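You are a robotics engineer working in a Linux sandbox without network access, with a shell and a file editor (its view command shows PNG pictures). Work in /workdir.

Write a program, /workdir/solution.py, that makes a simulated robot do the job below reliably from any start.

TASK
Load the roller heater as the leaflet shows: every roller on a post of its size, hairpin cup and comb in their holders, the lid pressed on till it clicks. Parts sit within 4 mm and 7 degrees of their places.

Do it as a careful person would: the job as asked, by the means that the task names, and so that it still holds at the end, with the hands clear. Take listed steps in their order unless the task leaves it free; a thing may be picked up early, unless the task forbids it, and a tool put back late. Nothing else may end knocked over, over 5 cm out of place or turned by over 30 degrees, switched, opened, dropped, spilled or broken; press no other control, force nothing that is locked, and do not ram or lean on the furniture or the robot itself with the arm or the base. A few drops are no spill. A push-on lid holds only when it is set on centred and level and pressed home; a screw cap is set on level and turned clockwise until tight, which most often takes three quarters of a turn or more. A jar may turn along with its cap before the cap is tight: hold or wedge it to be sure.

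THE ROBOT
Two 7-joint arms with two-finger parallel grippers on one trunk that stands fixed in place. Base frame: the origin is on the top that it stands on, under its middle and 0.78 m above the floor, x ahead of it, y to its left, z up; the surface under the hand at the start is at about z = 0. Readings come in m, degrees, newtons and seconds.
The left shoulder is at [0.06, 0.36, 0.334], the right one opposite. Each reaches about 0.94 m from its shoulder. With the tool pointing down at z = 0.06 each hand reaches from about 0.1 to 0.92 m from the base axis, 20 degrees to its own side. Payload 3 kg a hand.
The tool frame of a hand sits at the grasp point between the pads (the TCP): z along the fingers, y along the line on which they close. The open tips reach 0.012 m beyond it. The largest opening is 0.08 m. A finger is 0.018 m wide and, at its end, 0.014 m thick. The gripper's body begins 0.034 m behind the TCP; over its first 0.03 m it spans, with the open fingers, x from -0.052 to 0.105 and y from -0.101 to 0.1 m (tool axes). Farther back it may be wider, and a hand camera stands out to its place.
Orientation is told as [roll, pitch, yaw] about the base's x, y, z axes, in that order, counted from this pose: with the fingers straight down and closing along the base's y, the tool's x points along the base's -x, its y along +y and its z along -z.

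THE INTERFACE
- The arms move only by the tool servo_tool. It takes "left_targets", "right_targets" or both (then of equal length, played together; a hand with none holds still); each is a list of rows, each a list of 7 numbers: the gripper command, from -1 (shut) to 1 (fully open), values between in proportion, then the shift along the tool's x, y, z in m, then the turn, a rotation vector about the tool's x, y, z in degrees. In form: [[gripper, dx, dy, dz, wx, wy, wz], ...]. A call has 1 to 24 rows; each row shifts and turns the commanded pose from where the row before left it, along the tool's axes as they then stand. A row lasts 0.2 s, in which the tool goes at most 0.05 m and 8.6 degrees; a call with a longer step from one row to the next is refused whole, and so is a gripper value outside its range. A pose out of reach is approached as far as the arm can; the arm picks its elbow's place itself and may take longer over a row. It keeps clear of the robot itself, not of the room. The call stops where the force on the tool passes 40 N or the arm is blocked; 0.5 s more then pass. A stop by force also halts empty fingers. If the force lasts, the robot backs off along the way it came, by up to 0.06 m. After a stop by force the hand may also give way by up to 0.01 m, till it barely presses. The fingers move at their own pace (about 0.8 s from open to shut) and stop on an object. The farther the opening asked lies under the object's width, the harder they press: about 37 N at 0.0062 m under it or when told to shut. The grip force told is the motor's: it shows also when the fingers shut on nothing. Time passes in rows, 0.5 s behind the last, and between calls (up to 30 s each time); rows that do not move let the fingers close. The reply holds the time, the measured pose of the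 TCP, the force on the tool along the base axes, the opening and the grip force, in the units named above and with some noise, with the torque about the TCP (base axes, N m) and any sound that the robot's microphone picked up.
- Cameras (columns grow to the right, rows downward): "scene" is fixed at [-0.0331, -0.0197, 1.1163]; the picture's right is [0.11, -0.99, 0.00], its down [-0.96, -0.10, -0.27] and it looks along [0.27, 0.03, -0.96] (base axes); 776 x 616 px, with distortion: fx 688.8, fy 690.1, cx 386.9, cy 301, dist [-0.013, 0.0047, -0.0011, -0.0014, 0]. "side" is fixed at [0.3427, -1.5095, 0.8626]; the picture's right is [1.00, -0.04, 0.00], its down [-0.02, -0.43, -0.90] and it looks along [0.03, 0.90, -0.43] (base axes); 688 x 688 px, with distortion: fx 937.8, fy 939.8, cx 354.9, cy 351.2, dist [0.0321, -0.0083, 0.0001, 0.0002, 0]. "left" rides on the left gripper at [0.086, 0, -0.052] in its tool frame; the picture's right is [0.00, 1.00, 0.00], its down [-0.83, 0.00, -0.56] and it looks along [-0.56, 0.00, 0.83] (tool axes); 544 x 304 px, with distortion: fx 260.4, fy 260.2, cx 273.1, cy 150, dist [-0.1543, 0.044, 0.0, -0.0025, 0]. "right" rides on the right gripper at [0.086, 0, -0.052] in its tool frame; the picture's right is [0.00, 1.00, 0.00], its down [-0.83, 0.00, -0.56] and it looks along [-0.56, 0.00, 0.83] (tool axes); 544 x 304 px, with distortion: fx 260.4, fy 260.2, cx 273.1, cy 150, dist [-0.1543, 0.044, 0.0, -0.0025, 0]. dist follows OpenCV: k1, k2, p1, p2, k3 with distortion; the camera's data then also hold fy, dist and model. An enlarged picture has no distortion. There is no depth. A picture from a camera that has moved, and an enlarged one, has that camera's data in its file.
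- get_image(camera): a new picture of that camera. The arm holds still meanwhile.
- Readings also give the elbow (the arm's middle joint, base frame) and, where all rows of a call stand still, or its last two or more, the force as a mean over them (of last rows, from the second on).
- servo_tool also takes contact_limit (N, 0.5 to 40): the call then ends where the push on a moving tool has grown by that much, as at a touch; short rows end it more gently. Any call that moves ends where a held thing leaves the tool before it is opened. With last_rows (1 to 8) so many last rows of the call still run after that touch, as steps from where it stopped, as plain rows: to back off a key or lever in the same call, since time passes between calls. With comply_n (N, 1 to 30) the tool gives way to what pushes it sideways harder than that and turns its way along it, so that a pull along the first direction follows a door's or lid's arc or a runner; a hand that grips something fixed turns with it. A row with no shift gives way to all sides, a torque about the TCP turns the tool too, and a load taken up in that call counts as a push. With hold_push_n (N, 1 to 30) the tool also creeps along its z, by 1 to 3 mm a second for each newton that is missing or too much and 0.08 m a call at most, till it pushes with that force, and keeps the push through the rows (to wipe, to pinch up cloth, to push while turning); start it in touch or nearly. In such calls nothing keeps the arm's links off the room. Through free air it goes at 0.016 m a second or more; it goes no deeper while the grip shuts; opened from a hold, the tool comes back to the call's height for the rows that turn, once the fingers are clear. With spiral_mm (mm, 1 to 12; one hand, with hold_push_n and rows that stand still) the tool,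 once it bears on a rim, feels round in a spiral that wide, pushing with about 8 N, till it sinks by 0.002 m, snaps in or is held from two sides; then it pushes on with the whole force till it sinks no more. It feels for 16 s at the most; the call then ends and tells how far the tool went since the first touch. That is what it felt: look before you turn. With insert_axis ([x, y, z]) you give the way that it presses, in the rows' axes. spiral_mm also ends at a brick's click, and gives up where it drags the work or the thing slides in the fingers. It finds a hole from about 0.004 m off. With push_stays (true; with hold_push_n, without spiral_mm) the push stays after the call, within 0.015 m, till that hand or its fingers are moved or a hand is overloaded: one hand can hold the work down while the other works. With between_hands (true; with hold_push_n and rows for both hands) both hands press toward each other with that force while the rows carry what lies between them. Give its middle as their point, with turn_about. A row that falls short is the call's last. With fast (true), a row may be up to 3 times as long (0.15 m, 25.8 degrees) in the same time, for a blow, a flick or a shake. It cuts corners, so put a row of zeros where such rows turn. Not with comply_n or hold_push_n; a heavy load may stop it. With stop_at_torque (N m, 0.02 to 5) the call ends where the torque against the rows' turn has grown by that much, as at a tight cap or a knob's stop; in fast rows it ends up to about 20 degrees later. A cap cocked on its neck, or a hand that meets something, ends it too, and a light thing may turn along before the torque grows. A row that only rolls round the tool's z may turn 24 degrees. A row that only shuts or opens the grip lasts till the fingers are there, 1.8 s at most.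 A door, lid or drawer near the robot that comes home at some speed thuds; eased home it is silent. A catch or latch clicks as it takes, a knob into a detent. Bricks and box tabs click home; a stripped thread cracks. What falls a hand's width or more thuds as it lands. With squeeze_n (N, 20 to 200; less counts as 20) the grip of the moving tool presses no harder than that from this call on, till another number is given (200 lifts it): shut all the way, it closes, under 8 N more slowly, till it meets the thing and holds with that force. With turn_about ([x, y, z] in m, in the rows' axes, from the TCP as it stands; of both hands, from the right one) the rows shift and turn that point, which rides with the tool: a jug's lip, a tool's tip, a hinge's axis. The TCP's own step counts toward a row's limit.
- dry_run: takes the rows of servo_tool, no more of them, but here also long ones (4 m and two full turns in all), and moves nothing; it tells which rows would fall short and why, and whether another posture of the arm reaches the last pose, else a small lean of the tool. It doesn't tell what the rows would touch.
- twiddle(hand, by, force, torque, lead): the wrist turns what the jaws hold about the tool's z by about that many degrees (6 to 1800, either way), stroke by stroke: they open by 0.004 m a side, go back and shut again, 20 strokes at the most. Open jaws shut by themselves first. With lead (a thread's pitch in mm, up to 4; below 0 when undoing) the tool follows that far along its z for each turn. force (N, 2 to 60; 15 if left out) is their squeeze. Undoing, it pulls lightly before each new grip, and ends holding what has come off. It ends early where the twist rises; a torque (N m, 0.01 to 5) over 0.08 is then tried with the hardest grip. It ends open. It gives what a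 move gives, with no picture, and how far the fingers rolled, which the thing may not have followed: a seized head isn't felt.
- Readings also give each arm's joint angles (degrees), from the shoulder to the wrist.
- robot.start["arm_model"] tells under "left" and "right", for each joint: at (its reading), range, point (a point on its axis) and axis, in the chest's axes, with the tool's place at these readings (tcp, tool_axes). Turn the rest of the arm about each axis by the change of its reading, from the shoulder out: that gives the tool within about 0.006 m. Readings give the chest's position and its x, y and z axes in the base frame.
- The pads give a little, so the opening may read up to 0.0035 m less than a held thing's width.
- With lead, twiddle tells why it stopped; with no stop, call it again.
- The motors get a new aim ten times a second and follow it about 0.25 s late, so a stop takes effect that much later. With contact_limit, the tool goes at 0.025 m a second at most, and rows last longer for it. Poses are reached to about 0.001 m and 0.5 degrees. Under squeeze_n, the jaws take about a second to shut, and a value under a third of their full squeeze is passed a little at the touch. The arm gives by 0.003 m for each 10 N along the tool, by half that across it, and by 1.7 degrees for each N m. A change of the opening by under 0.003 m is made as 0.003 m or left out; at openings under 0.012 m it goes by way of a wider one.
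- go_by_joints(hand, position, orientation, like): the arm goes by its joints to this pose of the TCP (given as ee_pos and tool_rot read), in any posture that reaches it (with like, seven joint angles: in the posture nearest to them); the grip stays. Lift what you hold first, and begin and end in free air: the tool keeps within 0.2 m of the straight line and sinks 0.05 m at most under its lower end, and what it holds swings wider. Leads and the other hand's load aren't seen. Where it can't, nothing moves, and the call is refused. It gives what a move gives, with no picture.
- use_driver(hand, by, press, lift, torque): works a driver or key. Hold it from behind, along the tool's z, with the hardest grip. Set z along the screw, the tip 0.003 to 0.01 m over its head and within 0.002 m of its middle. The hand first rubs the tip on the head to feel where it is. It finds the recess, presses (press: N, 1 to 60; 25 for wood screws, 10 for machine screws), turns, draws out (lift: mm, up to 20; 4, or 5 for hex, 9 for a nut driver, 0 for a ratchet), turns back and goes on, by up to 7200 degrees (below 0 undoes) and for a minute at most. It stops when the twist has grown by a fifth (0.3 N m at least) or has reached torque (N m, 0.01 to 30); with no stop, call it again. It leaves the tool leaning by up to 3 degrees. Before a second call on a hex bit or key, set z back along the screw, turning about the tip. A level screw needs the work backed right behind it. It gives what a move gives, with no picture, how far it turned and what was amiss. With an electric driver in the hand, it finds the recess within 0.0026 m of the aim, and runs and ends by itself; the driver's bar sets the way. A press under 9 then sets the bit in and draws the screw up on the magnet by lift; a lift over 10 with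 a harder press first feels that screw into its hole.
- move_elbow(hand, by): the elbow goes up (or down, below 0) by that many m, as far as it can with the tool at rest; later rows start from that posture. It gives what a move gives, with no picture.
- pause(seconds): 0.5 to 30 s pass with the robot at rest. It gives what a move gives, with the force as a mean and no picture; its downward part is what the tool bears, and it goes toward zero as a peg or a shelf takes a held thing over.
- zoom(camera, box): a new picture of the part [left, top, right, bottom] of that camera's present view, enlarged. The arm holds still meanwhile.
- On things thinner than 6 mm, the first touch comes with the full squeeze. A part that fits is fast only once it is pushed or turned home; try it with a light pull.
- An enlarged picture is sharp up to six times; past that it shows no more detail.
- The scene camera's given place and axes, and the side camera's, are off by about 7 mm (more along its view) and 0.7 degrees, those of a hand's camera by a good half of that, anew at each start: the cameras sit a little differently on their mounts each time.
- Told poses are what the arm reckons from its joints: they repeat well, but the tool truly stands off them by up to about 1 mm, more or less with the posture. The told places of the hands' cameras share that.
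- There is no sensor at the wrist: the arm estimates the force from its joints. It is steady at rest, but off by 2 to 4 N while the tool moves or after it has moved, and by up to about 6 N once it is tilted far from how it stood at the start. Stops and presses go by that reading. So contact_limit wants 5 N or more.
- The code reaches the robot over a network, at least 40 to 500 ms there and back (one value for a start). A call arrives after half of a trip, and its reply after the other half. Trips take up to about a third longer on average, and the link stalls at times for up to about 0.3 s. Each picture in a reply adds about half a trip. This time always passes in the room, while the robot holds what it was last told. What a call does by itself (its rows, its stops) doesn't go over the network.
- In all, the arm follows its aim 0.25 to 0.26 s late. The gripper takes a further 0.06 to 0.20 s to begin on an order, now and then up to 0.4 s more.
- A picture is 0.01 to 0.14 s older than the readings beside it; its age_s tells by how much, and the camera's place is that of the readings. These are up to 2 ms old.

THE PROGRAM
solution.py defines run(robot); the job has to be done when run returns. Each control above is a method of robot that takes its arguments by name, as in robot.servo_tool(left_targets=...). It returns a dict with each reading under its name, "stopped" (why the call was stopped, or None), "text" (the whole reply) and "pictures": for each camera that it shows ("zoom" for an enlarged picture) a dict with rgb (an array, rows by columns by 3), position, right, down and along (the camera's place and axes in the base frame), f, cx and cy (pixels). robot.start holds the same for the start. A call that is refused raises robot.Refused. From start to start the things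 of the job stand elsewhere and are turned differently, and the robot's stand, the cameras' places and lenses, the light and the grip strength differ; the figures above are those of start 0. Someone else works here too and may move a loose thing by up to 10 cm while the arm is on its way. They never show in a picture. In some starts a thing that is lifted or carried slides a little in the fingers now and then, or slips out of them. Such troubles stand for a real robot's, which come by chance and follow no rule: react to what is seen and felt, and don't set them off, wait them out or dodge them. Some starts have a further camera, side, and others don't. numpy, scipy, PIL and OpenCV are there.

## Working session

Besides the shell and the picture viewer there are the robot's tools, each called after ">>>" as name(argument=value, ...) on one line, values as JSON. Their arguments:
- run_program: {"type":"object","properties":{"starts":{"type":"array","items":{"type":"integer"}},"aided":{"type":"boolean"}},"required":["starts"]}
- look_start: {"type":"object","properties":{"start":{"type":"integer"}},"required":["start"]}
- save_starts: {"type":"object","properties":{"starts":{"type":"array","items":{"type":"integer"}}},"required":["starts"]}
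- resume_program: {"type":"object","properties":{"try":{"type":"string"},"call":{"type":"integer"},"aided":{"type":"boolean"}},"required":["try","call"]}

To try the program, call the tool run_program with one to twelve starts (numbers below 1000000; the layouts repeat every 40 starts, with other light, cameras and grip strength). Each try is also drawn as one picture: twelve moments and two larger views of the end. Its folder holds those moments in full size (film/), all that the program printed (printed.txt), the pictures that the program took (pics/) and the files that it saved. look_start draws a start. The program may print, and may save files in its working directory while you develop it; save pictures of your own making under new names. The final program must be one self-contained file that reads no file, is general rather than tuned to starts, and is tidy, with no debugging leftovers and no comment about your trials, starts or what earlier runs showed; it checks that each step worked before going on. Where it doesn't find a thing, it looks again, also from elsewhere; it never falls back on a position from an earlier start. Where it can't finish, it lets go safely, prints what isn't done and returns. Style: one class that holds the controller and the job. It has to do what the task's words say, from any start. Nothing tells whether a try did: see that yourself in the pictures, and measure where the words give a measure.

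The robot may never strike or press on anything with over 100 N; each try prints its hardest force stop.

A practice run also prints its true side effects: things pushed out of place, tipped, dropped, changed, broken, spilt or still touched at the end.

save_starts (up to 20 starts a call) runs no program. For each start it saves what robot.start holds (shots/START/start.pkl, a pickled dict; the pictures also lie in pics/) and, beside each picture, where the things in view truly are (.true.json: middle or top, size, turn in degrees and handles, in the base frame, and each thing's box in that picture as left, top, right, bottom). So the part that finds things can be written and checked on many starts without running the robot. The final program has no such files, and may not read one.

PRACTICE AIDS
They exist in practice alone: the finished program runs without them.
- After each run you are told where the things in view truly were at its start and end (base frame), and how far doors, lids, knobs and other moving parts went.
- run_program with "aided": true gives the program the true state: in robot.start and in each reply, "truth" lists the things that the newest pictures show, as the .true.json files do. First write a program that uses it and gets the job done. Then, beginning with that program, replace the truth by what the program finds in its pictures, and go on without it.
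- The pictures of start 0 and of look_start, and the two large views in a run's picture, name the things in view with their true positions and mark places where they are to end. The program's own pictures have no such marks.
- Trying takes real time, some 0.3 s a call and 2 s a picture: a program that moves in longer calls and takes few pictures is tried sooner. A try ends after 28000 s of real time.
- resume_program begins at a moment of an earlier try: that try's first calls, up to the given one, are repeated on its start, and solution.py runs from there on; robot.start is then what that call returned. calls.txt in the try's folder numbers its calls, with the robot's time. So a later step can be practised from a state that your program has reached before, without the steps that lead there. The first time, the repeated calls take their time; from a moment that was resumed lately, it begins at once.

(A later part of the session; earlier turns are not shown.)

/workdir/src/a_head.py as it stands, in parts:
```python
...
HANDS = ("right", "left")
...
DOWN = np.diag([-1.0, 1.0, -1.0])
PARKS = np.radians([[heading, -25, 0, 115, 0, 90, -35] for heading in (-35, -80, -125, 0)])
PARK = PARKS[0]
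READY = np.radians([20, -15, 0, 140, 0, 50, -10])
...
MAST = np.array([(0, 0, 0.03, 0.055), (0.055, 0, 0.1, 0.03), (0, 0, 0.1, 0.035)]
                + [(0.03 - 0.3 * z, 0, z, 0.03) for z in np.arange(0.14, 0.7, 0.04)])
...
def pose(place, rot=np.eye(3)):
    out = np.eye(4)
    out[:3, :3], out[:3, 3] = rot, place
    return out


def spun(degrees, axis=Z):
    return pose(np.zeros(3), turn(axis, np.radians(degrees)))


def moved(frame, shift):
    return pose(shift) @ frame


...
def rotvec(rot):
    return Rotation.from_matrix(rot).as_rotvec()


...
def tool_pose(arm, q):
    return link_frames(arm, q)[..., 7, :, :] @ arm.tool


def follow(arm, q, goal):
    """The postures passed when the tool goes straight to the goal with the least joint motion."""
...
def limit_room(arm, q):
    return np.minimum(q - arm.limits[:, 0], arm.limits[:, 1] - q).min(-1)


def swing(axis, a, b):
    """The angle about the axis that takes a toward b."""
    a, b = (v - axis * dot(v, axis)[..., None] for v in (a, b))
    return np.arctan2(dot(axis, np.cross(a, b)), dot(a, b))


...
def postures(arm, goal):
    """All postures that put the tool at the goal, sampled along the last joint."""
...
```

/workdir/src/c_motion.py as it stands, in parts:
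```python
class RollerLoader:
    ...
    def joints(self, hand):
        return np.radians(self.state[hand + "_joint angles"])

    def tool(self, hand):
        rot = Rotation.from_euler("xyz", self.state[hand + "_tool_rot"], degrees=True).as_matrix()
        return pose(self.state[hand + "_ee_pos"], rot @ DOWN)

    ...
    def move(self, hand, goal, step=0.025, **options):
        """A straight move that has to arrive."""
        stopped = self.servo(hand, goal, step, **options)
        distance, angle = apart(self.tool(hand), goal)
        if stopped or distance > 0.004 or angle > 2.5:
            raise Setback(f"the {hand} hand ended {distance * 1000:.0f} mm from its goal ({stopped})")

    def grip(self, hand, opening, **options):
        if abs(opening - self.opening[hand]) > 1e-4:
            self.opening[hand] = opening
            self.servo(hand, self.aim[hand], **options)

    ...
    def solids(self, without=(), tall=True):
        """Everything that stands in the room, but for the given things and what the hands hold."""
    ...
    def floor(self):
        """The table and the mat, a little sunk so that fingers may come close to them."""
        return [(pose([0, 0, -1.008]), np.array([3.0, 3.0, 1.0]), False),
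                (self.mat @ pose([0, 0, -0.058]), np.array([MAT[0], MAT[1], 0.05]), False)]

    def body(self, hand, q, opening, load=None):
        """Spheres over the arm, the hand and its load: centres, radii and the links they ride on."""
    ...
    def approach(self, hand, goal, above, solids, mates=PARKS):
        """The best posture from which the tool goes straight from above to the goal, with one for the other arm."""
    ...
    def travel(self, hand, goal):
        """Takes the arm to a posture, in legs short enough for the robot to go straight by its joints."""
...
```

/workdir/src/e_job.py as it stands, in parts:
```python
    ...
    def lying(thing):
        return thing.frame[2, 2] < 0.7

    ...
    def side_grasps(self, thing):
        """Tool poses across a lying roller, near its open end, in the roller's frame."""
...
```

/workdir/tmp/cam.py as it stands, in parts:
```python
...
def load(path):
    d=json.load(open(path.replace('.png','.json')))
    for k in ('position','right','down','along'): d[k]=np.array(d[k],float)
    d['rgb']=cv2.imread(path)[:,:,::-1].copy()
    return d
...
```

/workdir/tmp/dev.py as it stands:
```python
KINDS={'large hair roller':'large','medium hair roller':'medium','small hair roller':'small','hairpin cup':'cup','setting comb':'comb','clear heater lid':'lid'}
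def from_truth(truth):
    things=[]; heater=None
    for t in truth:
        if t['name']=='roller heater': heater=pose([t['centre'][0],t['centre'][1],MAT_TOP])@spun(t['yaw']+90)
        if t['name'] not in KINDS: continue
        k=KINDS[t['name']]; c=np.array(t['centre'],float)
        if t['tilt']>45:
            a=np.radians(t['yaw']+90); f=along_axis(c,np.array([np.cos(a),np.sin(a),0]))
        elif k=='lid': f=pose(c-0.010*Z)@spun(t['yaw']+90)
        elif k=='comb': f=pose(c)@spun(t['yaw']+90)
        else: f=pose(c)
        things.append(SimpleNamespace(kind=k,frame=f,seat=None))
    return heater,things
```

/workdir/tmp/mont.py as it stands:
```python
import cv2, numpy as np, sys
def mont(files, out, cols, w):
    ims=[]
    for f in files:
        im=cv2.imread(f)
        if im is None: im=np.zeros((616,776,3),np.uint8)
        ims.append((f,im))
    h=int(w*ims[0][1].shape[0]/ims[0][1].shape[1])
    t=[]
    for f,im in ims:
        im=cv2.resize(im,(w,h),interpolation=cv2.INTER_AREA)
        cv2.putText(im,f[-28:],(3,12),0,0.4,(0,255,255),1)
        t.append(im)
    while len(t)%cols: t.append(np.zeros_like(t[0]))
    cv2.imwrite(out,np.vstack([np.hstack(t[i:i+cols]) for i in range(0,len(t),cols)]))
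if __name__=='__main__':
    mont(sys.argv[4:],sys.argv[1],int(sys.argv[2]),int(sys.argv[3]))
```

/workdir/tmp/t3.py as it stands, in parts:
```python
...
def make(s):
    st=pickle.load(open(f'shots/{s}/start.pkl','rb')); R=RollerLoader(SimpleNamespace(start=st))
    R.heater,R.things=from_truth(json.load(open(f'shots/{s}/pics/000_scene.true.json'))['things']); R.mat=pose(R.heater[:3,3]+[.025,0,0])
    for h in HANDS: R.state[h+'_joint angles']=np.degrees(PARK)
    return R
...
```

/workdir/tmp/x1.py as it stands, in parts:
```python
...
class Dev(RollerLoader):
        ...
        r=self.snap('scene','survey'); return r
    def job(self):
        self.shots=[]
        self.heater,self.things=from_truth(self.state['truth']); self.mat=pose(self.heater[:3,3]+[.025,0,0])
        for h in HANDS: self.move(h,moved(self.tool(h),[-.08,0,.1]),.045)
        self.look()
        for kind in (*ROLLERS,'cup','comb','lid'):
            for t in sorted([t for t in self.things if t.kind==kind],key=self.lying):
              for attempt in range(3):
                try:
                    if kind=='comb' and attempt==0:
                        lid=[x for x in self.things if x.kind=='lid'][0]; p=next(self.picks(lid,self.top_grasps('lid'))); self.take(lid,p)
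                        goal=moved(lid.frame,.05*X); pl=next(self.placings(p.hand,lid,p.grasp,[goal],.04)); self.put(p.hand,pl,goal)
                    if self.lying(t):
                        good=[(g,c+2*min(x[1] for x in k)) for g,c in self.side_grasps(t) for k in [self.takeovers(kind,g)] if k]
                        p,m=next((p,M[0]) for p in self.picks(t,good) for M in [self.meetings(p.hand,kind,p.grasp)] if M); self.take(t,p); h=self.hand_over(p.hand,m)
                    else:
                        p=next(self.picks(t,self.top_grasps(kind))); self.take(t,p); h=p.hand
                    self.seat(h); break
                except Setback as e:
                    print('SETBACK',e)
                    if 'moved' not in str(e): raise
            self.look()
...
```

```bash
cd /workdir; grep -n 'TAKE\|PUT\|MEET\|DEPTH\|rel \|thud\|SETBACK\|MOVED' runs/010_start32/printed.txt | cut -c1-190 | tail -42; echo; awk '/TAKE medium \[0.172/,/rel /' runs/010_start32/printed.txt | grep -v get_image | cut -c1-175
```

```text
22:PUT large [0.417 0.183 0.081] cost 0.4 gap 13 room 95
28:  DEPTH [ 0.0004 -0.0004  0.0002]
35:  rel [0.072 0.093 0.072]
36:TAKE large [ 0.332 -0.105  0.04 ] right cost 0.5 gap 24 room 85 [ 44.  10.  -1. 160.   1.  10. -18.]
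51:PUT large [0.417 0.121 0.081] cost 0.5 gap 13 room 84
57:  DEPTH [-0.      0.0005  0.0002]
64:  rel [0.072 0.031 0.072]
65:TAKE large [ 0.404 -0.177  0.04 ] right cost 0.4 gap 21 room 85 [ 29.  12.  -1. 157.   1.  11. -18.]
78:PUT large [0.417 0.059 0.081] cost 0.6 gap 13 room 84
84:  DEPTH [ 0.0006  0.0001 -0.0003]
91:  rel [ 0.072 -0.031  0.072]
92:TAKE large [ 0.476 -0.105  0.04 ] right cost 0.5 gap 13 room 80 [ 30.  21.   1. 139.  -1.  20. -28.]
105:PUT large [ 0.417 -0.003  0.081] cost 0.5 gap 13 room 84
111:  DEPTH [ 0.0007  0.0005 -0.0004]
118:  rel [ 0.072 -0.093  0.072]
122:TAKE medium [ 0.332 -0.249  0.04 ] left cost 0.9 gap 12 room 27 [64. 42.  2. 99. -2. 39. -8.]
136:PUT medium [0.363 0.183 0.081] cost 1.0 gap 12 room 82
142:  DEPTH [0.     0.0002 0.    ]
149:  rel [0.018 0.093 0.072]
150:TAKE medium [ 0.306 -0.349  0.04 ] left cost 2.2 gap 13 room 20 [ 55.  60.  24.  71. -25.  55.  -8.]
164:PUT medium [0.363 0.126 0.081] cost 0.5 gap 12 room 82
170:  DEPTH [ 0.0001 -0.0005  0.0003]
177:  rel [0.018 0.036 0.072]
178:TAKE medium [0.172 0.072 0.016] right cost 2.3 gap 13 room 24 [ 79.  25.  -1. 145.   3.  10.  82.]
192:MEET 7.393820451050085 [0.866 0.5   0.   ] [-49.  41.  82. 157.  -0.  -5. -67.] [-55.  40.  88. 158.  -3.  -1. -33.]
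214:PUT medium [0.363 0.069 0.081] cost 0.6 gap 12 room 82
224:  DEPTH [0.0004 0.0001 0.0438]
231:  rel [ 0.018 -0.021  0.116]
235:TAKE small [ 0.332 -0.177  0.04 ] left cost 0.6 gap 47 room 71 [ 64.  34.  -1. 115.   1.  31. -13.]
249:PUT small [0.312 0.183 0.081] cost 2.5 gap 11 room 61
255:  DEPTH [ 0.0003 -0.0002  0.0002]
262:  rel [-0.033  0.093  0.072]
263:TAKE small [ 0.171 -0.085  0.012] left cost 2.9 gap 12 room 25 [ 59.  27.  14. 142. -27.  13.  97.]
276:MEET 7.359841996849381 [ 0.866 -0.5    0.   ] [-50.  41.  83. 157.  -0.  -4. -67.] [-55.  40.  88. 158.  -3.  -1. -33.]
297:SETBACK go_by_joints was refused: it found no way there; nothing moved
298:TAKE small [ 0.171 -0.085  0.012] left cost 2.9 gap 12 room 25 [ 59.  27.  14. 142. -27.  13.  97.]
312:MOVED [0.008 0.09  0.   ]
314:SETBACK moved
315:TAKE small [0.179 0.005 0.012] left cost 6.2 gap 7 room 15 [  74.   20.   -0.  158.    0.    2. -107.]
327:MEET 9.179924719242242 [-0.866 -0.5    0.   ] [-52.  62.  78. 159.  -0. -12.  97.] [ 13.  -5.  33. 148.  62.  26.  52.]
333:  servo r {} t=334.3 real=3.3 p=[0.398, -0.5969, 0.5309] rot=[0.0, 0.0, 0.2] F=[1.1, -1.2, 0.6] w=0.0407 g=0.0 stop=None ['heard: thud']
347:SETBACK no clear way for the left arm

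TAKE medium [0.172 0.072 0.016] right cost 2.3 gap 13 room 24 [ 79.  25.  -1. 145.   3.  10.  82.]
  go_by l {} t=169.1 real=3.2 p=[0.3981, 0.5968, 0.5314] rot=[0.0, 0.0, -0.1] F=[1.2, 2.3, -0.6] w=0.0376 g=0.0 stop=None []
  servo r {} t=170.4 real=1.0 p=[0.4732, -0.3608, 0.5302] rot=[-0.2, -0.2, 34.9] F=[0.6, -0.7, 0.9] w=0.0486 g=0.0 stop=None []
  go_by r {} t=174.1 real=2.4 p=[0.1558, 0.0735, 0.1266] rot=[0.2, 0.0, -6.9] F=[1.3, -1.0, 1.2] w=0.0486 g=0.1 stop=None []
  SNAP 32 hover medium
  truth shift [0. 0. 0.]
  dry every row is in reach
  servo r {} t=175.7 real=0.9 p=[0.1556, 0.0733, 0.0573] rot=[0.1, 0.0, -6.9] F=[2.4, -2.9, 0.1] w=0.0486 g=0.1 stop=None []
  SNAP 33 near medium
  servo r {'contact_limit': 10} t=178.0 real=1.5 p=[0.1556, 0.0734, 0.0167] rot=[0.1, 0.0, -6.9] F=[0.3, -1.0, 0.4] w=0.0486 g=0.1 stop=None []
  servo r {'squeeze_n': 40} t=179.2 real=1.3 p=[0.1555, 0.0735, 0.0167] rot=[0.1, 0.0, -6.9] F=[0.2, -0.9, 0.4] w=0.0312 g=31.1 stop=None []
  servo r {} t=180.9 real=2.1 p=[0.1556, 0.0736, 0.1269] rot=[0.0, 0.0, -6.9] F=[0.8, 1.3, 0.4] w=0.0312 g=30.8 stop=None []
MEET 7.393820451050085 [0.866 0.5   0.   ] [-49.  41.  82. 157.  -0.  -5. -67.] [-55.  40.  88. 158.  -3.  -1. -33.]
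  go_by r {} t=184.4 real=4.9 p=[0.2406, 0.0071, 0.1643] rot=[14.5, 3.7, 44.8] F=[0.4, -0.4, -0.4] w=0.0312 g=31.1 stop=None []
  go_by r {} t=187.2 real=3.7 p=[0.3904, -0.0129, 0.1799] rot=[0.1, -44.9, 89.9] F=[2.8, 0.0, -0.1] w=0.0312 g=31.3 stop=None []
  servo l {} t=188.2 real=1.2 p=[0.3986, 0.5963, 0.5315] rot=[0.0, 0.1, -0.2] F=[1.0, 1.0, -1.3] w=0.0479 g=0.0 stop=None []
  go_by l {} t=190.4 real=2.6 p=[0.5001, 0.3789, 0.2769] rot=[-12.5, 8.9, -32.3] F=[1.6, 0.3, -1.6] w=0.0479 g=0.1 stop=None []
  go_by l {} t=192.0 real=2.0 p=[0.4541, 0.23, 0.1389] rot=[-21.4, -1.6, -45.9] F=[-0.7, -0.9, -1.6] w=0.0479 g=0.1 stop=None []
  go_by l {} t=193.6 real=1.9 p=[0.3902, 0.0637, 0.254] rot=[-26.3, -37.7, -50.7] F=[0.4, 1.3, -0.8] w=0.0479 g=0.0 stop=None []
  SNAP 34 offer
  SNAP 35 taker
  servo l {'contact_limit': 10} t=197.3 real=4.3 p=[0.3904, 0.0139, 0.2055] rot=[-26.5, -37.7, -50.6] F=[1.4, 0.4, -0.6] w=0.0479 g=0.1 stop=None []
  SNAP 36 meet
  SNAP 37 taker near
  servo l {'squeeze_n': 40} t=198.6 real=1.7 p=[0.3905, 0.0138, 0.2053] rot=[-26.5, -37.7, -51.2] F=[1.0, 0.0, 0.3] w=0.0319 g=31.3 stop=None []
  servo r {} t=199.6 real=1.5 p=[0.39, -0.0125, 0.1795] rot=[0.1, -44.8, 89.9] F=[3.4, 0.1, -0.1] w=0.0483 g=0.0 stop=None []
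  servo r {} t=200.9 real=1.8 p=[0.3899, -0.0553, 0.222] rot=[0.1, -44.8, 89.9] F=[1.4, -0.2, -0.4] w=0.0483 g=0.1 stop=None []
  go_by r {} t=203.2 real=3.1 p=[0.4153, -0.1684, 0.088] rot=[11.3, 0.2, 62.3] F=[0.6, -0.4, -0.6] w=0.0483 g=0.1 stop=None []
  go_by r {} t=205.4 real=2.5 p=[0.4969, -0.2015, 0.3102] rot=[-0.9, -4.9, 30.1] F=[-0.1, -1.0, -2.6] w=0.0483 g=0.0 stop=None []
  go_by r {} t=207.7 real=2.4 p=[0.3978, -0.5979, 0.5304] rot=[0.1, 0.0, 0.1] F=[1.8, -0.6, -0.8] w=0.0483 g=0.1 stop=None []
PUT medium [0.363 0.069 0.081] cost 0.6 gap 12 room 82
  go_by l {} t=209.9 real=2.2 p=[0.3895, 0.0132, 0.3054] rot=[-26.8, -37.7, -50.9] F=[-0.6, -0.9, -2.4] w=0.0319 g=30.8 stop=None []
  go_by l {} t=212.2 real=2.6 p=[0.208, 0.0245, 0.0943] rot=[-11.1, -5.1, -87.8] F=[-1.0, 1.2, -0.6] w=0.0319 g=30.7 stop=None []
  go_by l {} t=214.6 real=2.5 p=[0.171, 0.0329, 0.1369] rot=[9.8, 3.5, -111.3] F=[0.2, 2.6, -1.9] w=0.0319 g=31.4 stop=None []
  go_by l {} t=216.7 real=2.5 p=[0.3633, 0.0689, 0.2796] rot=[0.0, 0.0, -44.9] F=[0.0, 0.9, -2.1] w=0.0319 g=31.1 stop=None []
  go_by l {} t=217.9 real=1.5 p=[0.3636, 0.0686, 0.1793] rot=[0.0, -0.1, -45.0] F=[1.1, -0.4, -0.7] w=0.0319 g=31.4 stop=None []
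  SNAP 38 over medium
  servo l {} t=219.0 real=1.0 p=[0.3631, 0.069, 0.1641] rot=[0.0, 0.0, -44.9] F=[-0.5, 1.1, -0.8] w=0.0319 g=30.8 stop=None []
  servo l {'contact_limit': 7} t=220.8 real=2.8 p=[0.3634, 0.0691, 0.1448] rot=[0.0, 0.0, -44.9] F=[-1.7, 0.8, 0.4] w=0.0319 g=31.0 stop=stopped in row 6 (left hand): the forc
  DEPTH [0.0004 0.0001 0.0438]
  SNAP 39 seated medium
  servo l {} t=221.9 real=1.9 p=[0.3633, 0.0691, 0.1448] rot=[0.0, 0.0, -45.0] F=[-1.9, 0.8, -0.2] w=0.0376 g=0.0 stop=None []
  servo l {} t=223.2 real=1.5 p=[0.3632, 0.0692, 0.2047] rot=[0.0, 0.0, -45.0] F=[0.1, 2.4, -1.3] w=0.0376 g=0.0 stop=None []
  SNAP 40 after medium
  rel [ 0.018 -0.021  0.116]
```

```bash
cd /workdir; cat > tmp/show.py <<'EOF'
import sys,pickle,cv2,numpy as np
S=pickle.load(open(sys.argv[1]+'/shots.pkl','rb')); cols=int(sys.argv[2]); out=[]
if len(sys.argv)==3:
    print([(i,s['tag']) for i,s in enumerate(S)]); sys.exit()
for i in map(int,sys.argv[3:]):
    im=cv2.resize(S[i]['pic']['rgb'][:,:,::-1],(544,304)).copy(); cv2.putText(im,f"{i} {S[i]['tag']}",(3,14),0,.5,(0,255,255)); out.append(im)
while len(out)%cols: out.append(out[0]*0)
cv2.imwrite('tmp/m0.png',np.vstack([np.hstack(out[i:i+cols]) for i in range(0,len(out),cols)]))
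EOF
python3 tmp/show.py runs/010_start32 3; python3 tmp/show.py runs/010_start32 3 1 2 3 4 33 34 35 36 38 39 40 41
```

```text
[(0, 'survey'), (1, 'hover large'), (2, 'near large'), (3, 'over large'), (4, 'seated large'), (5, 'after large'), (6, 'hover large'), (7, 'near large'), (8, 'over large'), (9, 'seated large'), (10, 'after large'), (11, 'hover large'), (12, 'near large'), (13, 'over large'), (14, 'seated large'), (15, 'after large'), (16, 'hover large'), (17, 'near large'), (18, 'over large'), (19, 'seated large'), (20, 'after large'), (21, 'survey'), (22, 'hover medium'), (23, 'near medium'), (24, 'over medium'), (25, 'seated medium'), (26, 'after medium'), (27, 'hover medium'), (28, 'near medium'), (29, 'over medium'), (30, 'seated medium'), (31, 'after medium'), (32, 'hover medium'), (33, 'near medium'), (34, 'offer'), (35, 'taker'), (36, 'meet'), (37, 'taker near'), (38, 'over medium'), (39, 'seated medium'), (40, 'after medium'), (41, 'survey'), (42, 'hover small'), (43, 'near small'), (44, 'over small'), (45, 'seated small'), (46, 'after small'), (47, 'hover small'), (48, 'near small'), (49, 'offer'), (50, 'taker'), (51, 'meet'), (52, 'taker near'), (53, 'hover small'), (54, 'near small'), (55, 'hover small'), (56, 'near small'), (57, 'offer'), (58, 'taker'), (59, 'meet'), (60, 'taker near')]
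```

View /workdir/tmp/m0.png

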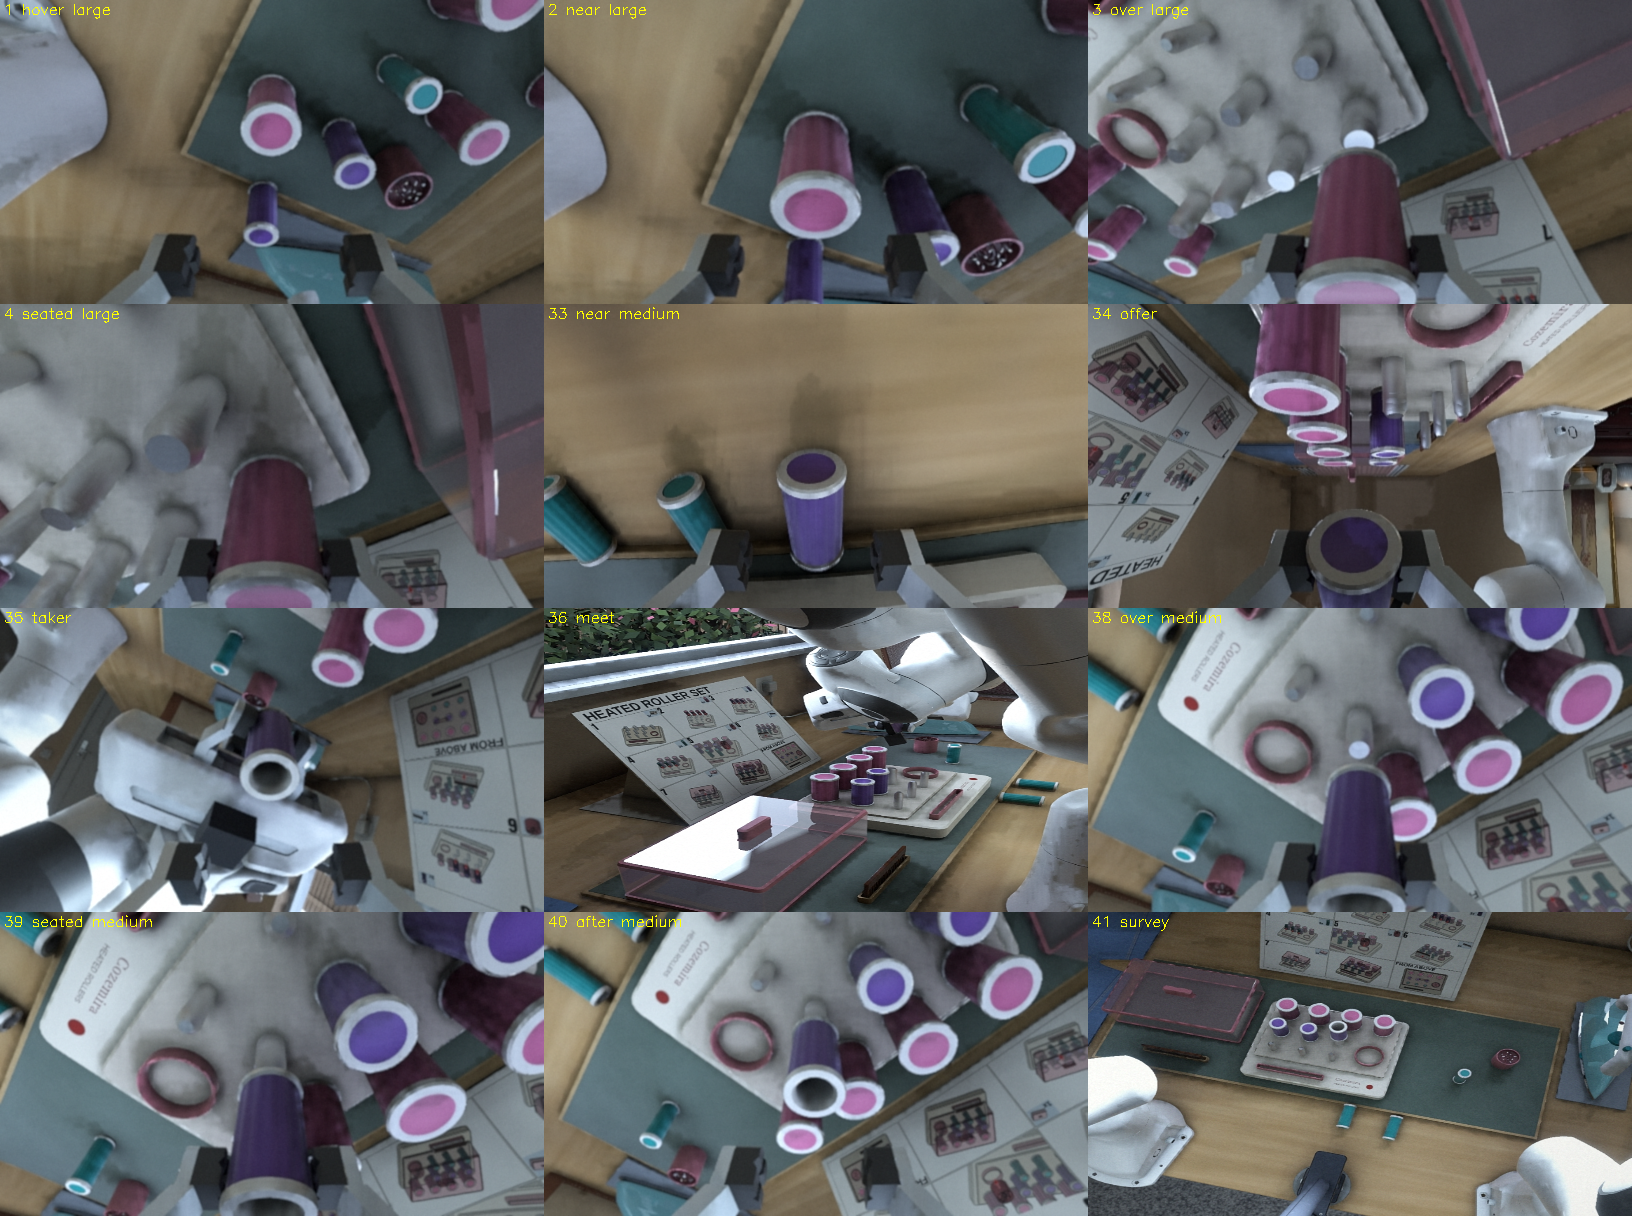

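```bash
cd /workdir; sed -n 276,297p runs/010_start32/printed.txt | cut -c1-130 | tail -9; cat > tmp/t4.py <<'EOF'
import sys; sys.argv=sys.argv[:1]; __name__='x'; exec(open('tmp/t3.py').read())
R=make(7)
def pairs(q,park):
    c,r,l=R.body('left',q,.04); m,mr,ml=R.body('right',park,.08)
    D=cdist(c,m)-r[:,None]-mr; out=[]
    for a in range(3,8):
        for b in range(0,8):
            d=D[l==a][:,ml==b].min()
            if d<.07: out.append(f'{a}-{b}:{d*1e3:.0f}')
    D=cdist(c,MAST[:,:3])-r[:,None]-MAST[:,3]
    for a in range(2,8):
        if D[l==a].min()<.08: out.append(f'{a}-mast:{D[l==a].min()*1e3:.0f}')
    out.append('floor %.0f'%((c[l>=3,2]-r[l>=3]).min()*1e3))
    return ' '.join(out)
a=R.arms['left']; q=np.radians([30,70,62,92,-69,63,-8]); 
for p in follow(a,q,moved(tool_pose(a,q),.075*Z)): print(tool_pose(a,p)[:3,3],np.degrees(p).round(),pairs(p,PARKS[3]))
# meeting search
rng=np.random.default_rng(0); res=[]
t=[t for t in R.things if R.lying(t)][0]; G=R.side_grasps(t)
g=[g for g,c in G if abs(g[2,2])<.01 and g[2,0]<0][0]; g2=[g for g,c in G if abs(g[2,2])<.01 and g[2,0]>0][0]
W=np.array([.3,.3,1.2,.1,.5,.2,.1])
def eff(h,T):
    q=postures(R.arms[h],T)
    if not len(q): return 99,None
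    e=np.abs(q-READY)@W+4*np.maximum(0,.35-limit_room(R.arms[h],q)); return e.min(),np.degrees(q[e.argmin()]).round().astype(int).tolist()
for y,tilt,head,sp in product((-.15,0,.15),(0,20,40,60),range(0,360,45),(0,-45,45,-90,90)):
    if tilt==0 and sp: continue
    f=pose([.38,y,.23])@spun(head)@spun(tilt,Y)
    f=f@spun(np.degrees(swing(Z,g[:3,2],X))+sp)
    a,qa=eff('left',f@g); a2,qa2=eff('left',f@g2); b,qb=min((eff('right',f@pose(.02*Z)@spun(s)@pose((0,0,0),DOWN)) for s in (0,120,240)),key=lambda x:x[0])
    res.append((round((a+a2)/2+b,2),y,tilt,head,sp,(f@g)[:3,2].round(2).tolist(),qa,qa2,qb))
for r in sorted(res,key=lambda r:r[0])[:14]: print(r)
EOF
python3 tmp/t4.py
```

```text
  SNAP 51 meet
  get_image {'camera': 'right'} real=0.5
  SNAP 52 taker near
  servo r {'squeeze_n': 40} t=281.4 real=1.6 p=[0.3894, -0.015, 0.2045] rot=[26.7, -37.7, 50.7] F=[1.3, -0.4, 0.0] w=0.0247 g=31.0
  servo l {} t=282.4 real=1.3 p=[0.3906, 0.0139, 0.182] rot=[0.0, -45.0, -89.8] F=[0.1, -1.0, -1.5] w=0.041 g=0.1 stop=None []
  servo l {} t=283.6 real=1.5 p=[0.3902, 0.0566, 0.2242] rot=[0.1, -44.9, -89.9] F=[-0.8, 0.5, -1.9] w=0.041 g=0.1 stop=None []
  go_by l {} t=285.3 real=2.0 p=[0.3903, 0.0566, 0.3246] rot=[0.3, -45.1, -90.3] F=[1.1, 0.1, -1.0] w=0.041 g=0.0 stop=None []
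  go_by l {} t=287.3 real=2.4 p=[0.7058, 0.2698, 0.4216] rot=[7.9, -34.6, -49.1] F=[-1.9, 0.1, -0.6] w=0.041 g=0.1 stop=None []
SETBACK go_by_joints was refused: it found no way there; nothing moved
[ 0.2   -0.3    0.052] [ 30.  70.  62.  92. -69.  63.  -8.] 5-1:50 6-0:43 6-1:38 6-2:50 7-0:35 floor 39
[ 0.2   -0.3    0.071] [ 29.  69.  63.  93. -68.  64.  -8.] 5-1:42 6-0:44 6-1:34 6-2:47 7-0:35 floor 58
[ 0.2   -0.3    0.089] [ 28.  67.  65.  93. -67.  65.  -9.] 5-1:36 6-0:43 6-1:33 6-2:46 7-0:36 7-1:65 floor 77
[ 0.2   -0.3    0.108] [ 28.  66.  66.  94. -65.  67.  -9.] 5-1:31 6-0:44 6-1:32 6-2:44 7-0:35 7-1:50 floor 96
[ 0.2   -0.3    0.127] [ 27.  64.  68.  94. -64.  68.  -9.] 5-1:29 6-0:43 6-1:31 6-2:43 7-0:36 7-1:37 7-2:66 floor 114
(np.float64(1.49), 0.15, 20, 225, -45, [-0.97, 0.03, -0.24], [23, 28, -2, 110, 21, 117, -152], [24, 28, -4, 110, 21, 117, 27], [58, 7, 0, 130, -11, 24, 7])
(np.float64(1.58), 0.15, 0, 180, 0, [-1.0, 0.0, 0.0], [14, 36, 6, 105, 24, 126, -162], [15, 36, 5, 105, 24, 126, 17], [60, 14, -2, 113, 1, 53, -3])
(np.float64(1.61), 0.15, 0, 135, 0, [-0.71, 0.71, 0.0], [40, 39, -2, 98, -9, 133, -187], [41, 39, -3, 98, -9, 132, -8], [59, 14, -2, 113, 0, 53, -77])
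(np.float64(1.62), 0, 20, 225, -45, [-0.97, 0.03, -0.24], [26, 38, 8, 94, 32, 116, -137], [27, 38, 6, 94, 32, 116, 42], [51, -12, -3, 153, -5, 19, -8])
(np.float64(1.65), 0.15, 20, 225, -90, [-0.71, 0.71, -0.0], [39, 39, -1, 97, -10, 133, -167], [40, 39, -2, 97, -9, 133, 12], [58, 7, 0, 130, -11, 24, 52])
(np.float64(1.69), 0, 20, 225, -90, [-0.71, 0.71, -0.0], [46, 60, 0, 60, 3, 150, -157], [47, 60, -1, 60, 3, 150, 22], [50, -12, -2, 153, -5, 19, 37])
(np.float64(1.71), 0, 0, 180, 0, [-1.0, 0.0, 0.0], [32, 45, -1, 89, 42, 129, -152], [33, 45, -3, 88, 42, 129, 27], [38, -5, 11, 137, 1, 47, -13])
(np.float64(1.72), 0.15, 0, 225, 0, [-0.71, -0.71, 0.0], [0, 22, 5, 131, 53, 106, -157], [3, 22, 2, 131, 53, 107, 22], [60, 14, -2, 113, 1, 53, -47])
(np.float64(1.73), 0, 0, 135, 0, [-0.71, 0.71, 0.0], [47, 60, -1, 60, 4, 150, -177], [48, 60, -2, 60, 4, 150, 2], [36, -5, 12, 137, 1, 47, 32])
(np.float64(1.76), 0.15, 20, 225, 0, [-0.66, -0.66, -0.34], [-4, 10, 12, 136, 48, 91, -152], [1, 10, 7, 136, 48, 91, 27], [57, 7, 1, 130, -11, 24, -38])
(np.float64(1.81), 0, 20, 180, 0, [-0.94, 0.0, -0.34], [29, 34, 5, 97, 32, 111, -152], [30, 34, 3, 97, 32, 111, 27], [41, -10, 10, 147, -26, 33, 12])
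(np.float64(1.83), -0.15, 60, 0, 0, [0.5, 0.0, -0.87], [68, 12, -5, 124, -44, 38, 97], [66, 12, -3, 124, -45, 39, -82], [16, 17, 6, 116, 18, 105, 17])
(np.float64(1.83), 0, 0, 225, 0, [-0.71, -0.71, 0.0], [26, 26, -3, 124, 71, 102, -152], [30, 26, -8, 124, 72, 104, 27], [39, -5, 10, 137, 1, 47, -57])
(np.float64(1.83), 0.15, 20, 180, -45, [-0.66, 0.71, -0.24], [38, 31, 1, 104, -10, 121, -172], [39, 31, 0, 104, -9, 120, 7], [50, 11, 12, 121, -30, 43, -52])
```

```bash
cd /workdir; python3 - <<'EOF'
s=open('tmp/x1.py').read()
open('tmp/xdev.py','w').write(s[:s.index('    def job(self):')])
EOF
cat > tmp/x3.py <<'EOF'
    def probe(self,h,goals):
        rows=[];now=self.aim[h]
        for g in goals:
            c=np.linalg.inv(now)@g; rows.append([0.0,*c[:3,3].tolist(),*np.degrees(rotvec(c[:3,:3])).tolist()]); now=g
        return self.robot.dry_run(**{h+'_targets':rows})['text']
    def job(self):
        import re
        self.shots=[]
        self.heater,self.things=from_truth(self.state['truth']); self.mat=pose(self.heater[:3,3]+[.025,0,0])
        for h in HANDS: self.move(h,moved(self.tool(h),[-.08,0,.1]),.045)
        for h in HANDS: self.travel(h,PARK)
        h='left'; S=self.solids()+self.floor(); B=np.array([.06,-.36,0]); self.grip(h,.04)
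        def T(r,phi,z,mode,lean=0):
            u=np.array([np.cos(np.radians(phi)),np.sin(np.radians(phi)),0])
            return pose(B+r*u+z*Z)@spun(phi)@spun(lean,Y)@spun(mode)@pose((0,0,0),DOWN)
        for park in (2,3):
          self.travel('left',PARK); self.travel('right',PARKS[park])
          for mode in (180,-90,0):
            for phi in (-10,15,40,65,90):
                g=T(.3,phi,.2,mode); pl=self.approach(h,g,g,S,[PARKS[park]])
                if not pl: print('no start',mode,phi); continue
                try: self.travel(h,pl.q)
                except Setback as e: print(e); continue
                for z,lean in ((.02,0),(.055,0),(.09,0),(.055,24)):
                    t=self.probe(h,[T(.3,phi,z,mode,lean),T(.09,phi,z,mode,lean)])
                    m=re.search(r'row (\d): ([^;]*); short by ([\d.]+) m and ([\d.]+)',t)
                    self.shots.append((park,mode,phi,z,lean,self.joints(h),self.aim[h],t))
                    print('ORA',park,mode,phi,z,lean,(m.group(1),m.group(2)[-16:],round(.09+float(m.group(3)),3),m.group(4)) if m else t)
def run(robot):
    d=Dev(robot)
    try: d.job()
    finally: pickle.dump(d.shots,open('shots.pkl','wb'))
EOF
cat src/a_head.py src/c_motion.py src/e_job.py tmp/dev.py tmp/xdev.py tmp/x3.py > solution.py
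```

```text
(no output)
```

>>> run_program(starts=[23], aided=true)

```text
start 23: the program ran to its end; ended at 175 s after 138 calls; force stops 0; side effects: none; picture: runs/011_start23/film.png
truly, at the start (base frame, m): roller heater middle [0.291, 0.0, 0.052], turned -89.0 degrees; large hair roller middle [0.211, -0.34, 0.04], turned -89.0 degrees; large hair roller middle [0.281, -0.195, 0.04], turned -89.0 degrees; large hair roller middle [0.354, -0.266, 0.04], turned -89.0 degrees; large hair roller middle [0.425, -0.193, 0.04], turned -89.0 degrees; medium hair roller middle [0.209, -0.196, 0.04], turned -89.0 degrees; medium hair roller middle [0.283, -0.339, 0.04], turned -89.0 degrees; medium hair roller middle [0.426, -0.265, 0.04], turned -89.0 degrees; small hair roller middle [0.21, -0.268, 0.04], turned -89.0 degrees; small hair roller middle [0.282, -0.267, 0.04], turned -89.0 degrees; small hair roller middle [0.353, -0.194, 0.04], turned -89.0 degrees; hairpin cup middle [0.355, -0.338, 0.032], turned -89.0 degrees; setting comb middle [0.202, 0.279, 0.029], turned -89.0 degrees; clear heater lid middle [0.346, 0.303, 0.062], turned -89.0 degrees; iron heat dial middle [0.495, -0.535, 0.085], turned to 0.0 degrees (shut 0.0, open 270.0); leaflet middle [0.66, -0.01, 0.133], turned -90.0 degrees
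truly, at the end (base frame, m): roller heater middle [0.291, 0.0, 0.052], turned -89.0 degrees; large hair roller middle [0.211, -0.34, 0.04], turned -89.0 degrees; large hair roller middle [0.281, -0.195, 0.04], turned -89.0 degrees; large hair roller middle [0.354, -0.266, 0.04], turned -89.0 degrees; large hair roller middle [0.425, -0.193, 0.04], turned -89.0 degrees; medium hair roller middle [0.209, -0.196, 0.04], turned -89.0 degrees; medium hair roller middle [0.283, -0.339, 0.04], turned -89.0 degrees; medium hair roller middle [0.426, -0.265, 0.04], turned -89.0 degrees; small hair roller middle [0.21, -0.268, 0.04], turned -89.0 degrees; small hair roller middle [0.282, -0.267, 0.04], turned -89.0 degrees; small hair roller middle [0.353, -0.194, 0.04], turned -89.0 degrees; hairpin cup middle [0.355, -0.338, 0.032], turned -89.0 degrees; setting comb middle [0.202, 0.279, 0.029], turned -89.0 degrees; clear heater lid middle [0.346, 0.303, 0.062], turned -89.0 degrees; green felt board middle [0.321, 0.0, 0.011], turned -89.0 degrees
truly, parts that move: iron heat dial turns from 0 (shut) to 270 (open) degrees: 0 at the start, 0 to 0 on the way, 0 at the end
0 0.055 24 ('2', "the robot's body", 0.179, '0.0')
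  go_by l {} t=139.0 real=1.2 p=[0.1865, -0.0879, 0.2005] rot=[0.0, -0.2, -24.9] F=[-0.3, -0.9, 1.2] w=0.0399 g=0.1 stop=None []
ORA 3 -90 65 0.02 0 ('2', "the robot's body", 0.209, '0.0')
ORA 3 -90 65 0.055 0 ('2', "the robot's body", 0.209, '0.0')
ORA 3 -90 65 0.09 0 ('2', "the robot's body", 0.207, '0.0')
ORA 3 -90 65 0.055 24 ('2', "the robot's body", 0.179, '0.0')
  go_by l {} t=144.7 real=2.4 p=[0.0606, -0.0601, 0.1996] rot=[0.1, 0.0, 0.1] F=[0.2, -1.3, 2.8] w=0.0399 g=0.0 stop=None []
ORA 3 -90 90 0.02 0 ('1', "the robot's body", 0.225, '0.0')
ORA 3 -90 90 0.055 0 ('1', "the robot's body", 0.199, '0.0')
ORA 3 -90 90 0.09 0 ('1', "the robot's body", 0.162, '0.0')
ORA 3 -90 90 0.055 24 ('1', "the robot's body", 0.172, '13.0')
no start 0 -10
  go_by l {} t=148.4 real=1.0 p=[0.0602, -0.0601, 0.32] rot=[-0.1, -0.2, 0.2] F=[0.0, -0.5, 0.4] w=0.0399 g=0.0 stop=None []
  go_by l {} t=151.5 real=1.8 p=[0.35, -0.2822, 0.3201] rot=[0.1, 0.2, 14.9] F=[-1.5, 0.3, -0.3] w=0.0399 g=0.0 stop=None []
  go_by l {} t=153.0 real=0.8 p=[0.3496, -0.2828, 0.2] rot=[0.0, 0.1, 14.9] F=[-0.7, 0.5, 0.9] w=0.0399 g=0.0 stop=None []
ORA 3 0 15 0.02 0 ('2', "the robot's body", 0.213, '0.0')
ORA 3 0 15 0.055 0 ('2', "the robot's body", 0.213, '0.0')
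ORA 3 0 15 0.09 0 ('2', "the robot's body", 0.207, '0.0')
ORA 3 0 15 0.055 24 ('2', "the robot's body", 0.173, '0.0')
  go_by l {} t=157.1 real=1.3 p=[0.2892, -0.1674, 0.1999] rot=[0.0, 0.2, 39.8] F=[0.1, 0.0, 1.8] w=0.0399 g=0.1 stop=None []
ORA 3 0 40 0.02 0 ('2', "the robot's body", 0.215, '0.0')
ORA 3 0 40 0.055 0 ('2', "the robot's body", 0.215, '0.0')
ORA 3 0 40 0.09 0 ('2', "the robot's body", 0.208, '0.0')
ORA 3 0 40 0.055 24 ('2', "the robot's body", 0.175, '0.0')
  go_by l {} t=162.9 real=2.0 p=[0.1872, -0.0878, 0.1998] rot=[-0.1, 0.0, 65.1] F=[0.0, 0.4, 0.5] w=0.0399 g=0.0 stop=None []
ORA 3 0 65 0.02 0 ('2', "the robot's body", 0.215, '0.0')
ORA 3 0 65 0.055 0 ('2', "the robot's body", 0.216, '0.0')
ORA 3 0 65 0.09 0 ('2', "the robot's body", 0.216, '0.0')
ORA 3 0 65 0.055 24 ('2', 'et the other arm', 0.184, '0.0')
  go_by l {} t=172.6 real=4.4 p=[0.0598, -0.0608, 0.2002] rot=[-0.1, -0.2, 90.1] F=[-0.9, 0.7, 0.8] w=0.0399 g=0.1 stop=None []
ORA 3 0 90 0.02 0 ('1', "the robot's body", 0.225, '0.0')
ORA 3 0 90 0.055 0 ('1', "the robot's body", 0.199, '0.0')
ORA 3 0 90 0.09 0 ('1', "the robot's body", 0.163, '0.0')
ORA 3 0 90 0.055 24 ('1', "the robot's body", 0.188, '16.0')
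```

```bash
cd /workdir; python3 - <<'EOF'
import re,collections
D=collections.OrderedDict()
for l in open('runs/011_start23/printed.txt'):
    if l.startswith('ORA'):
        a=l.split(None,6); k=tuple(a[1:4]); 
        try: r=eval(a[6]); s=f"{r[0]}{'B' if 'body' in r[1] else 'A' if 'other' in r[1] else r[1]}{r[2]:.3f}"
        except Exception: s=a[6][:30].strip()
        D.setdefault(k,[]).append(s)
    elif not l.startswith('  '): print(l.strip())
for k,v in D.items(): print(k,v)
EOF
```

```text
no start 180 -10
no start -90 -10
no start 0 -10
no start 180 -10
no start -90 -10
no start 0 -10
('2', '180', '15') ['2B0.156', '2A0.156', '2A0.163', '2B0.133']
('2', '180', '40') ['2B0.157', '2B0.157', '2B0.157', '2B0.135']
('2', '180', '65') ['2B0.157', '2B0.157', '2B0.157', '2B0.135']
('2', '180', '90') ['1B0.225', '1B0.199', '1B0.162', '1B0.172']
('2', '-90', '15') ['2B0.207', '2B0.207', '2B0.204', '2B0.178']
('2', '-90', '40') ['2B0.209', '2B0.209', '2B0.207', '2B0.179']
('2', '-90', '65') ['2B0.209', '2B0.209', '2B0.207', '2B0.179']
('2', '-90', '90') ['1B0.225', '1B0.199', '1B0.162', '1B0.173']
('2', '0', '15') ['2B0.213', '2B0.213', '2B0.207', '2B0.173']
('2', '0', '40') ['2B0.215', '2B0.215', '2B0.208', '2B0.174']
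('2', '0', '65') ['2B0.215', '2B0.215', '2B0.216', '2B0.184']
('2', '0', '90') ['1B0.225', '1B0.199', '1B0.163', '1B0.188']
('3', '180', '15') ['2B0.156', '2A0.174', '2B0.163', '2B0.132']
('3', '180', '40') ['2B0.158', '2B0.158', '2A0.173', '2A0.135']
('3', '180', '65') ['2B0.157', '2A0.167', '2A0.175', '2B0.135']
('3', '180', '90') ['1B0.225', '1B0.197', '1B0.162', '1B0.172']
('3', '-90', '15') ['2B0.208', '2B0.208', '2A0.206', '2B0.178']
('3', '-90', '40') ['2B0.209', '2B0.209', '2B0.207', '2B0.179']
('3', '-90', '65') ['2B0.209', '2B0.209', '2B0.207', '2B0.179']
('3', '-90', '90') ['1B0.225', '1B0.199', '1B0.162', '1B0.172']
('3', '0', '15') ['2B0.213', '2B0.213', '2B0.207', '2B0.173']
('3', '0', '40') ['2B0.215', '2B0.215', '2B0.208', '2B0.175']
('3', '0', '65') ['2B0.215', '2B0.216', '2B0.216', '2A0.184']
('3', '0', '90') ['1B0.225', '1B0.199', '1B0.163', '1B0.188']
```

```bash
cd /workdir; F=$(for s in 0 1 3 4 6 7 9 12 14 21 23 26 30 33 36 39; do ls shots/$s/pics/000_side.png 2>/dev/null; done | head -12); python3 tmp/mont.py tmp/m0.png 4 420 $F
```

```text
(no output)
```

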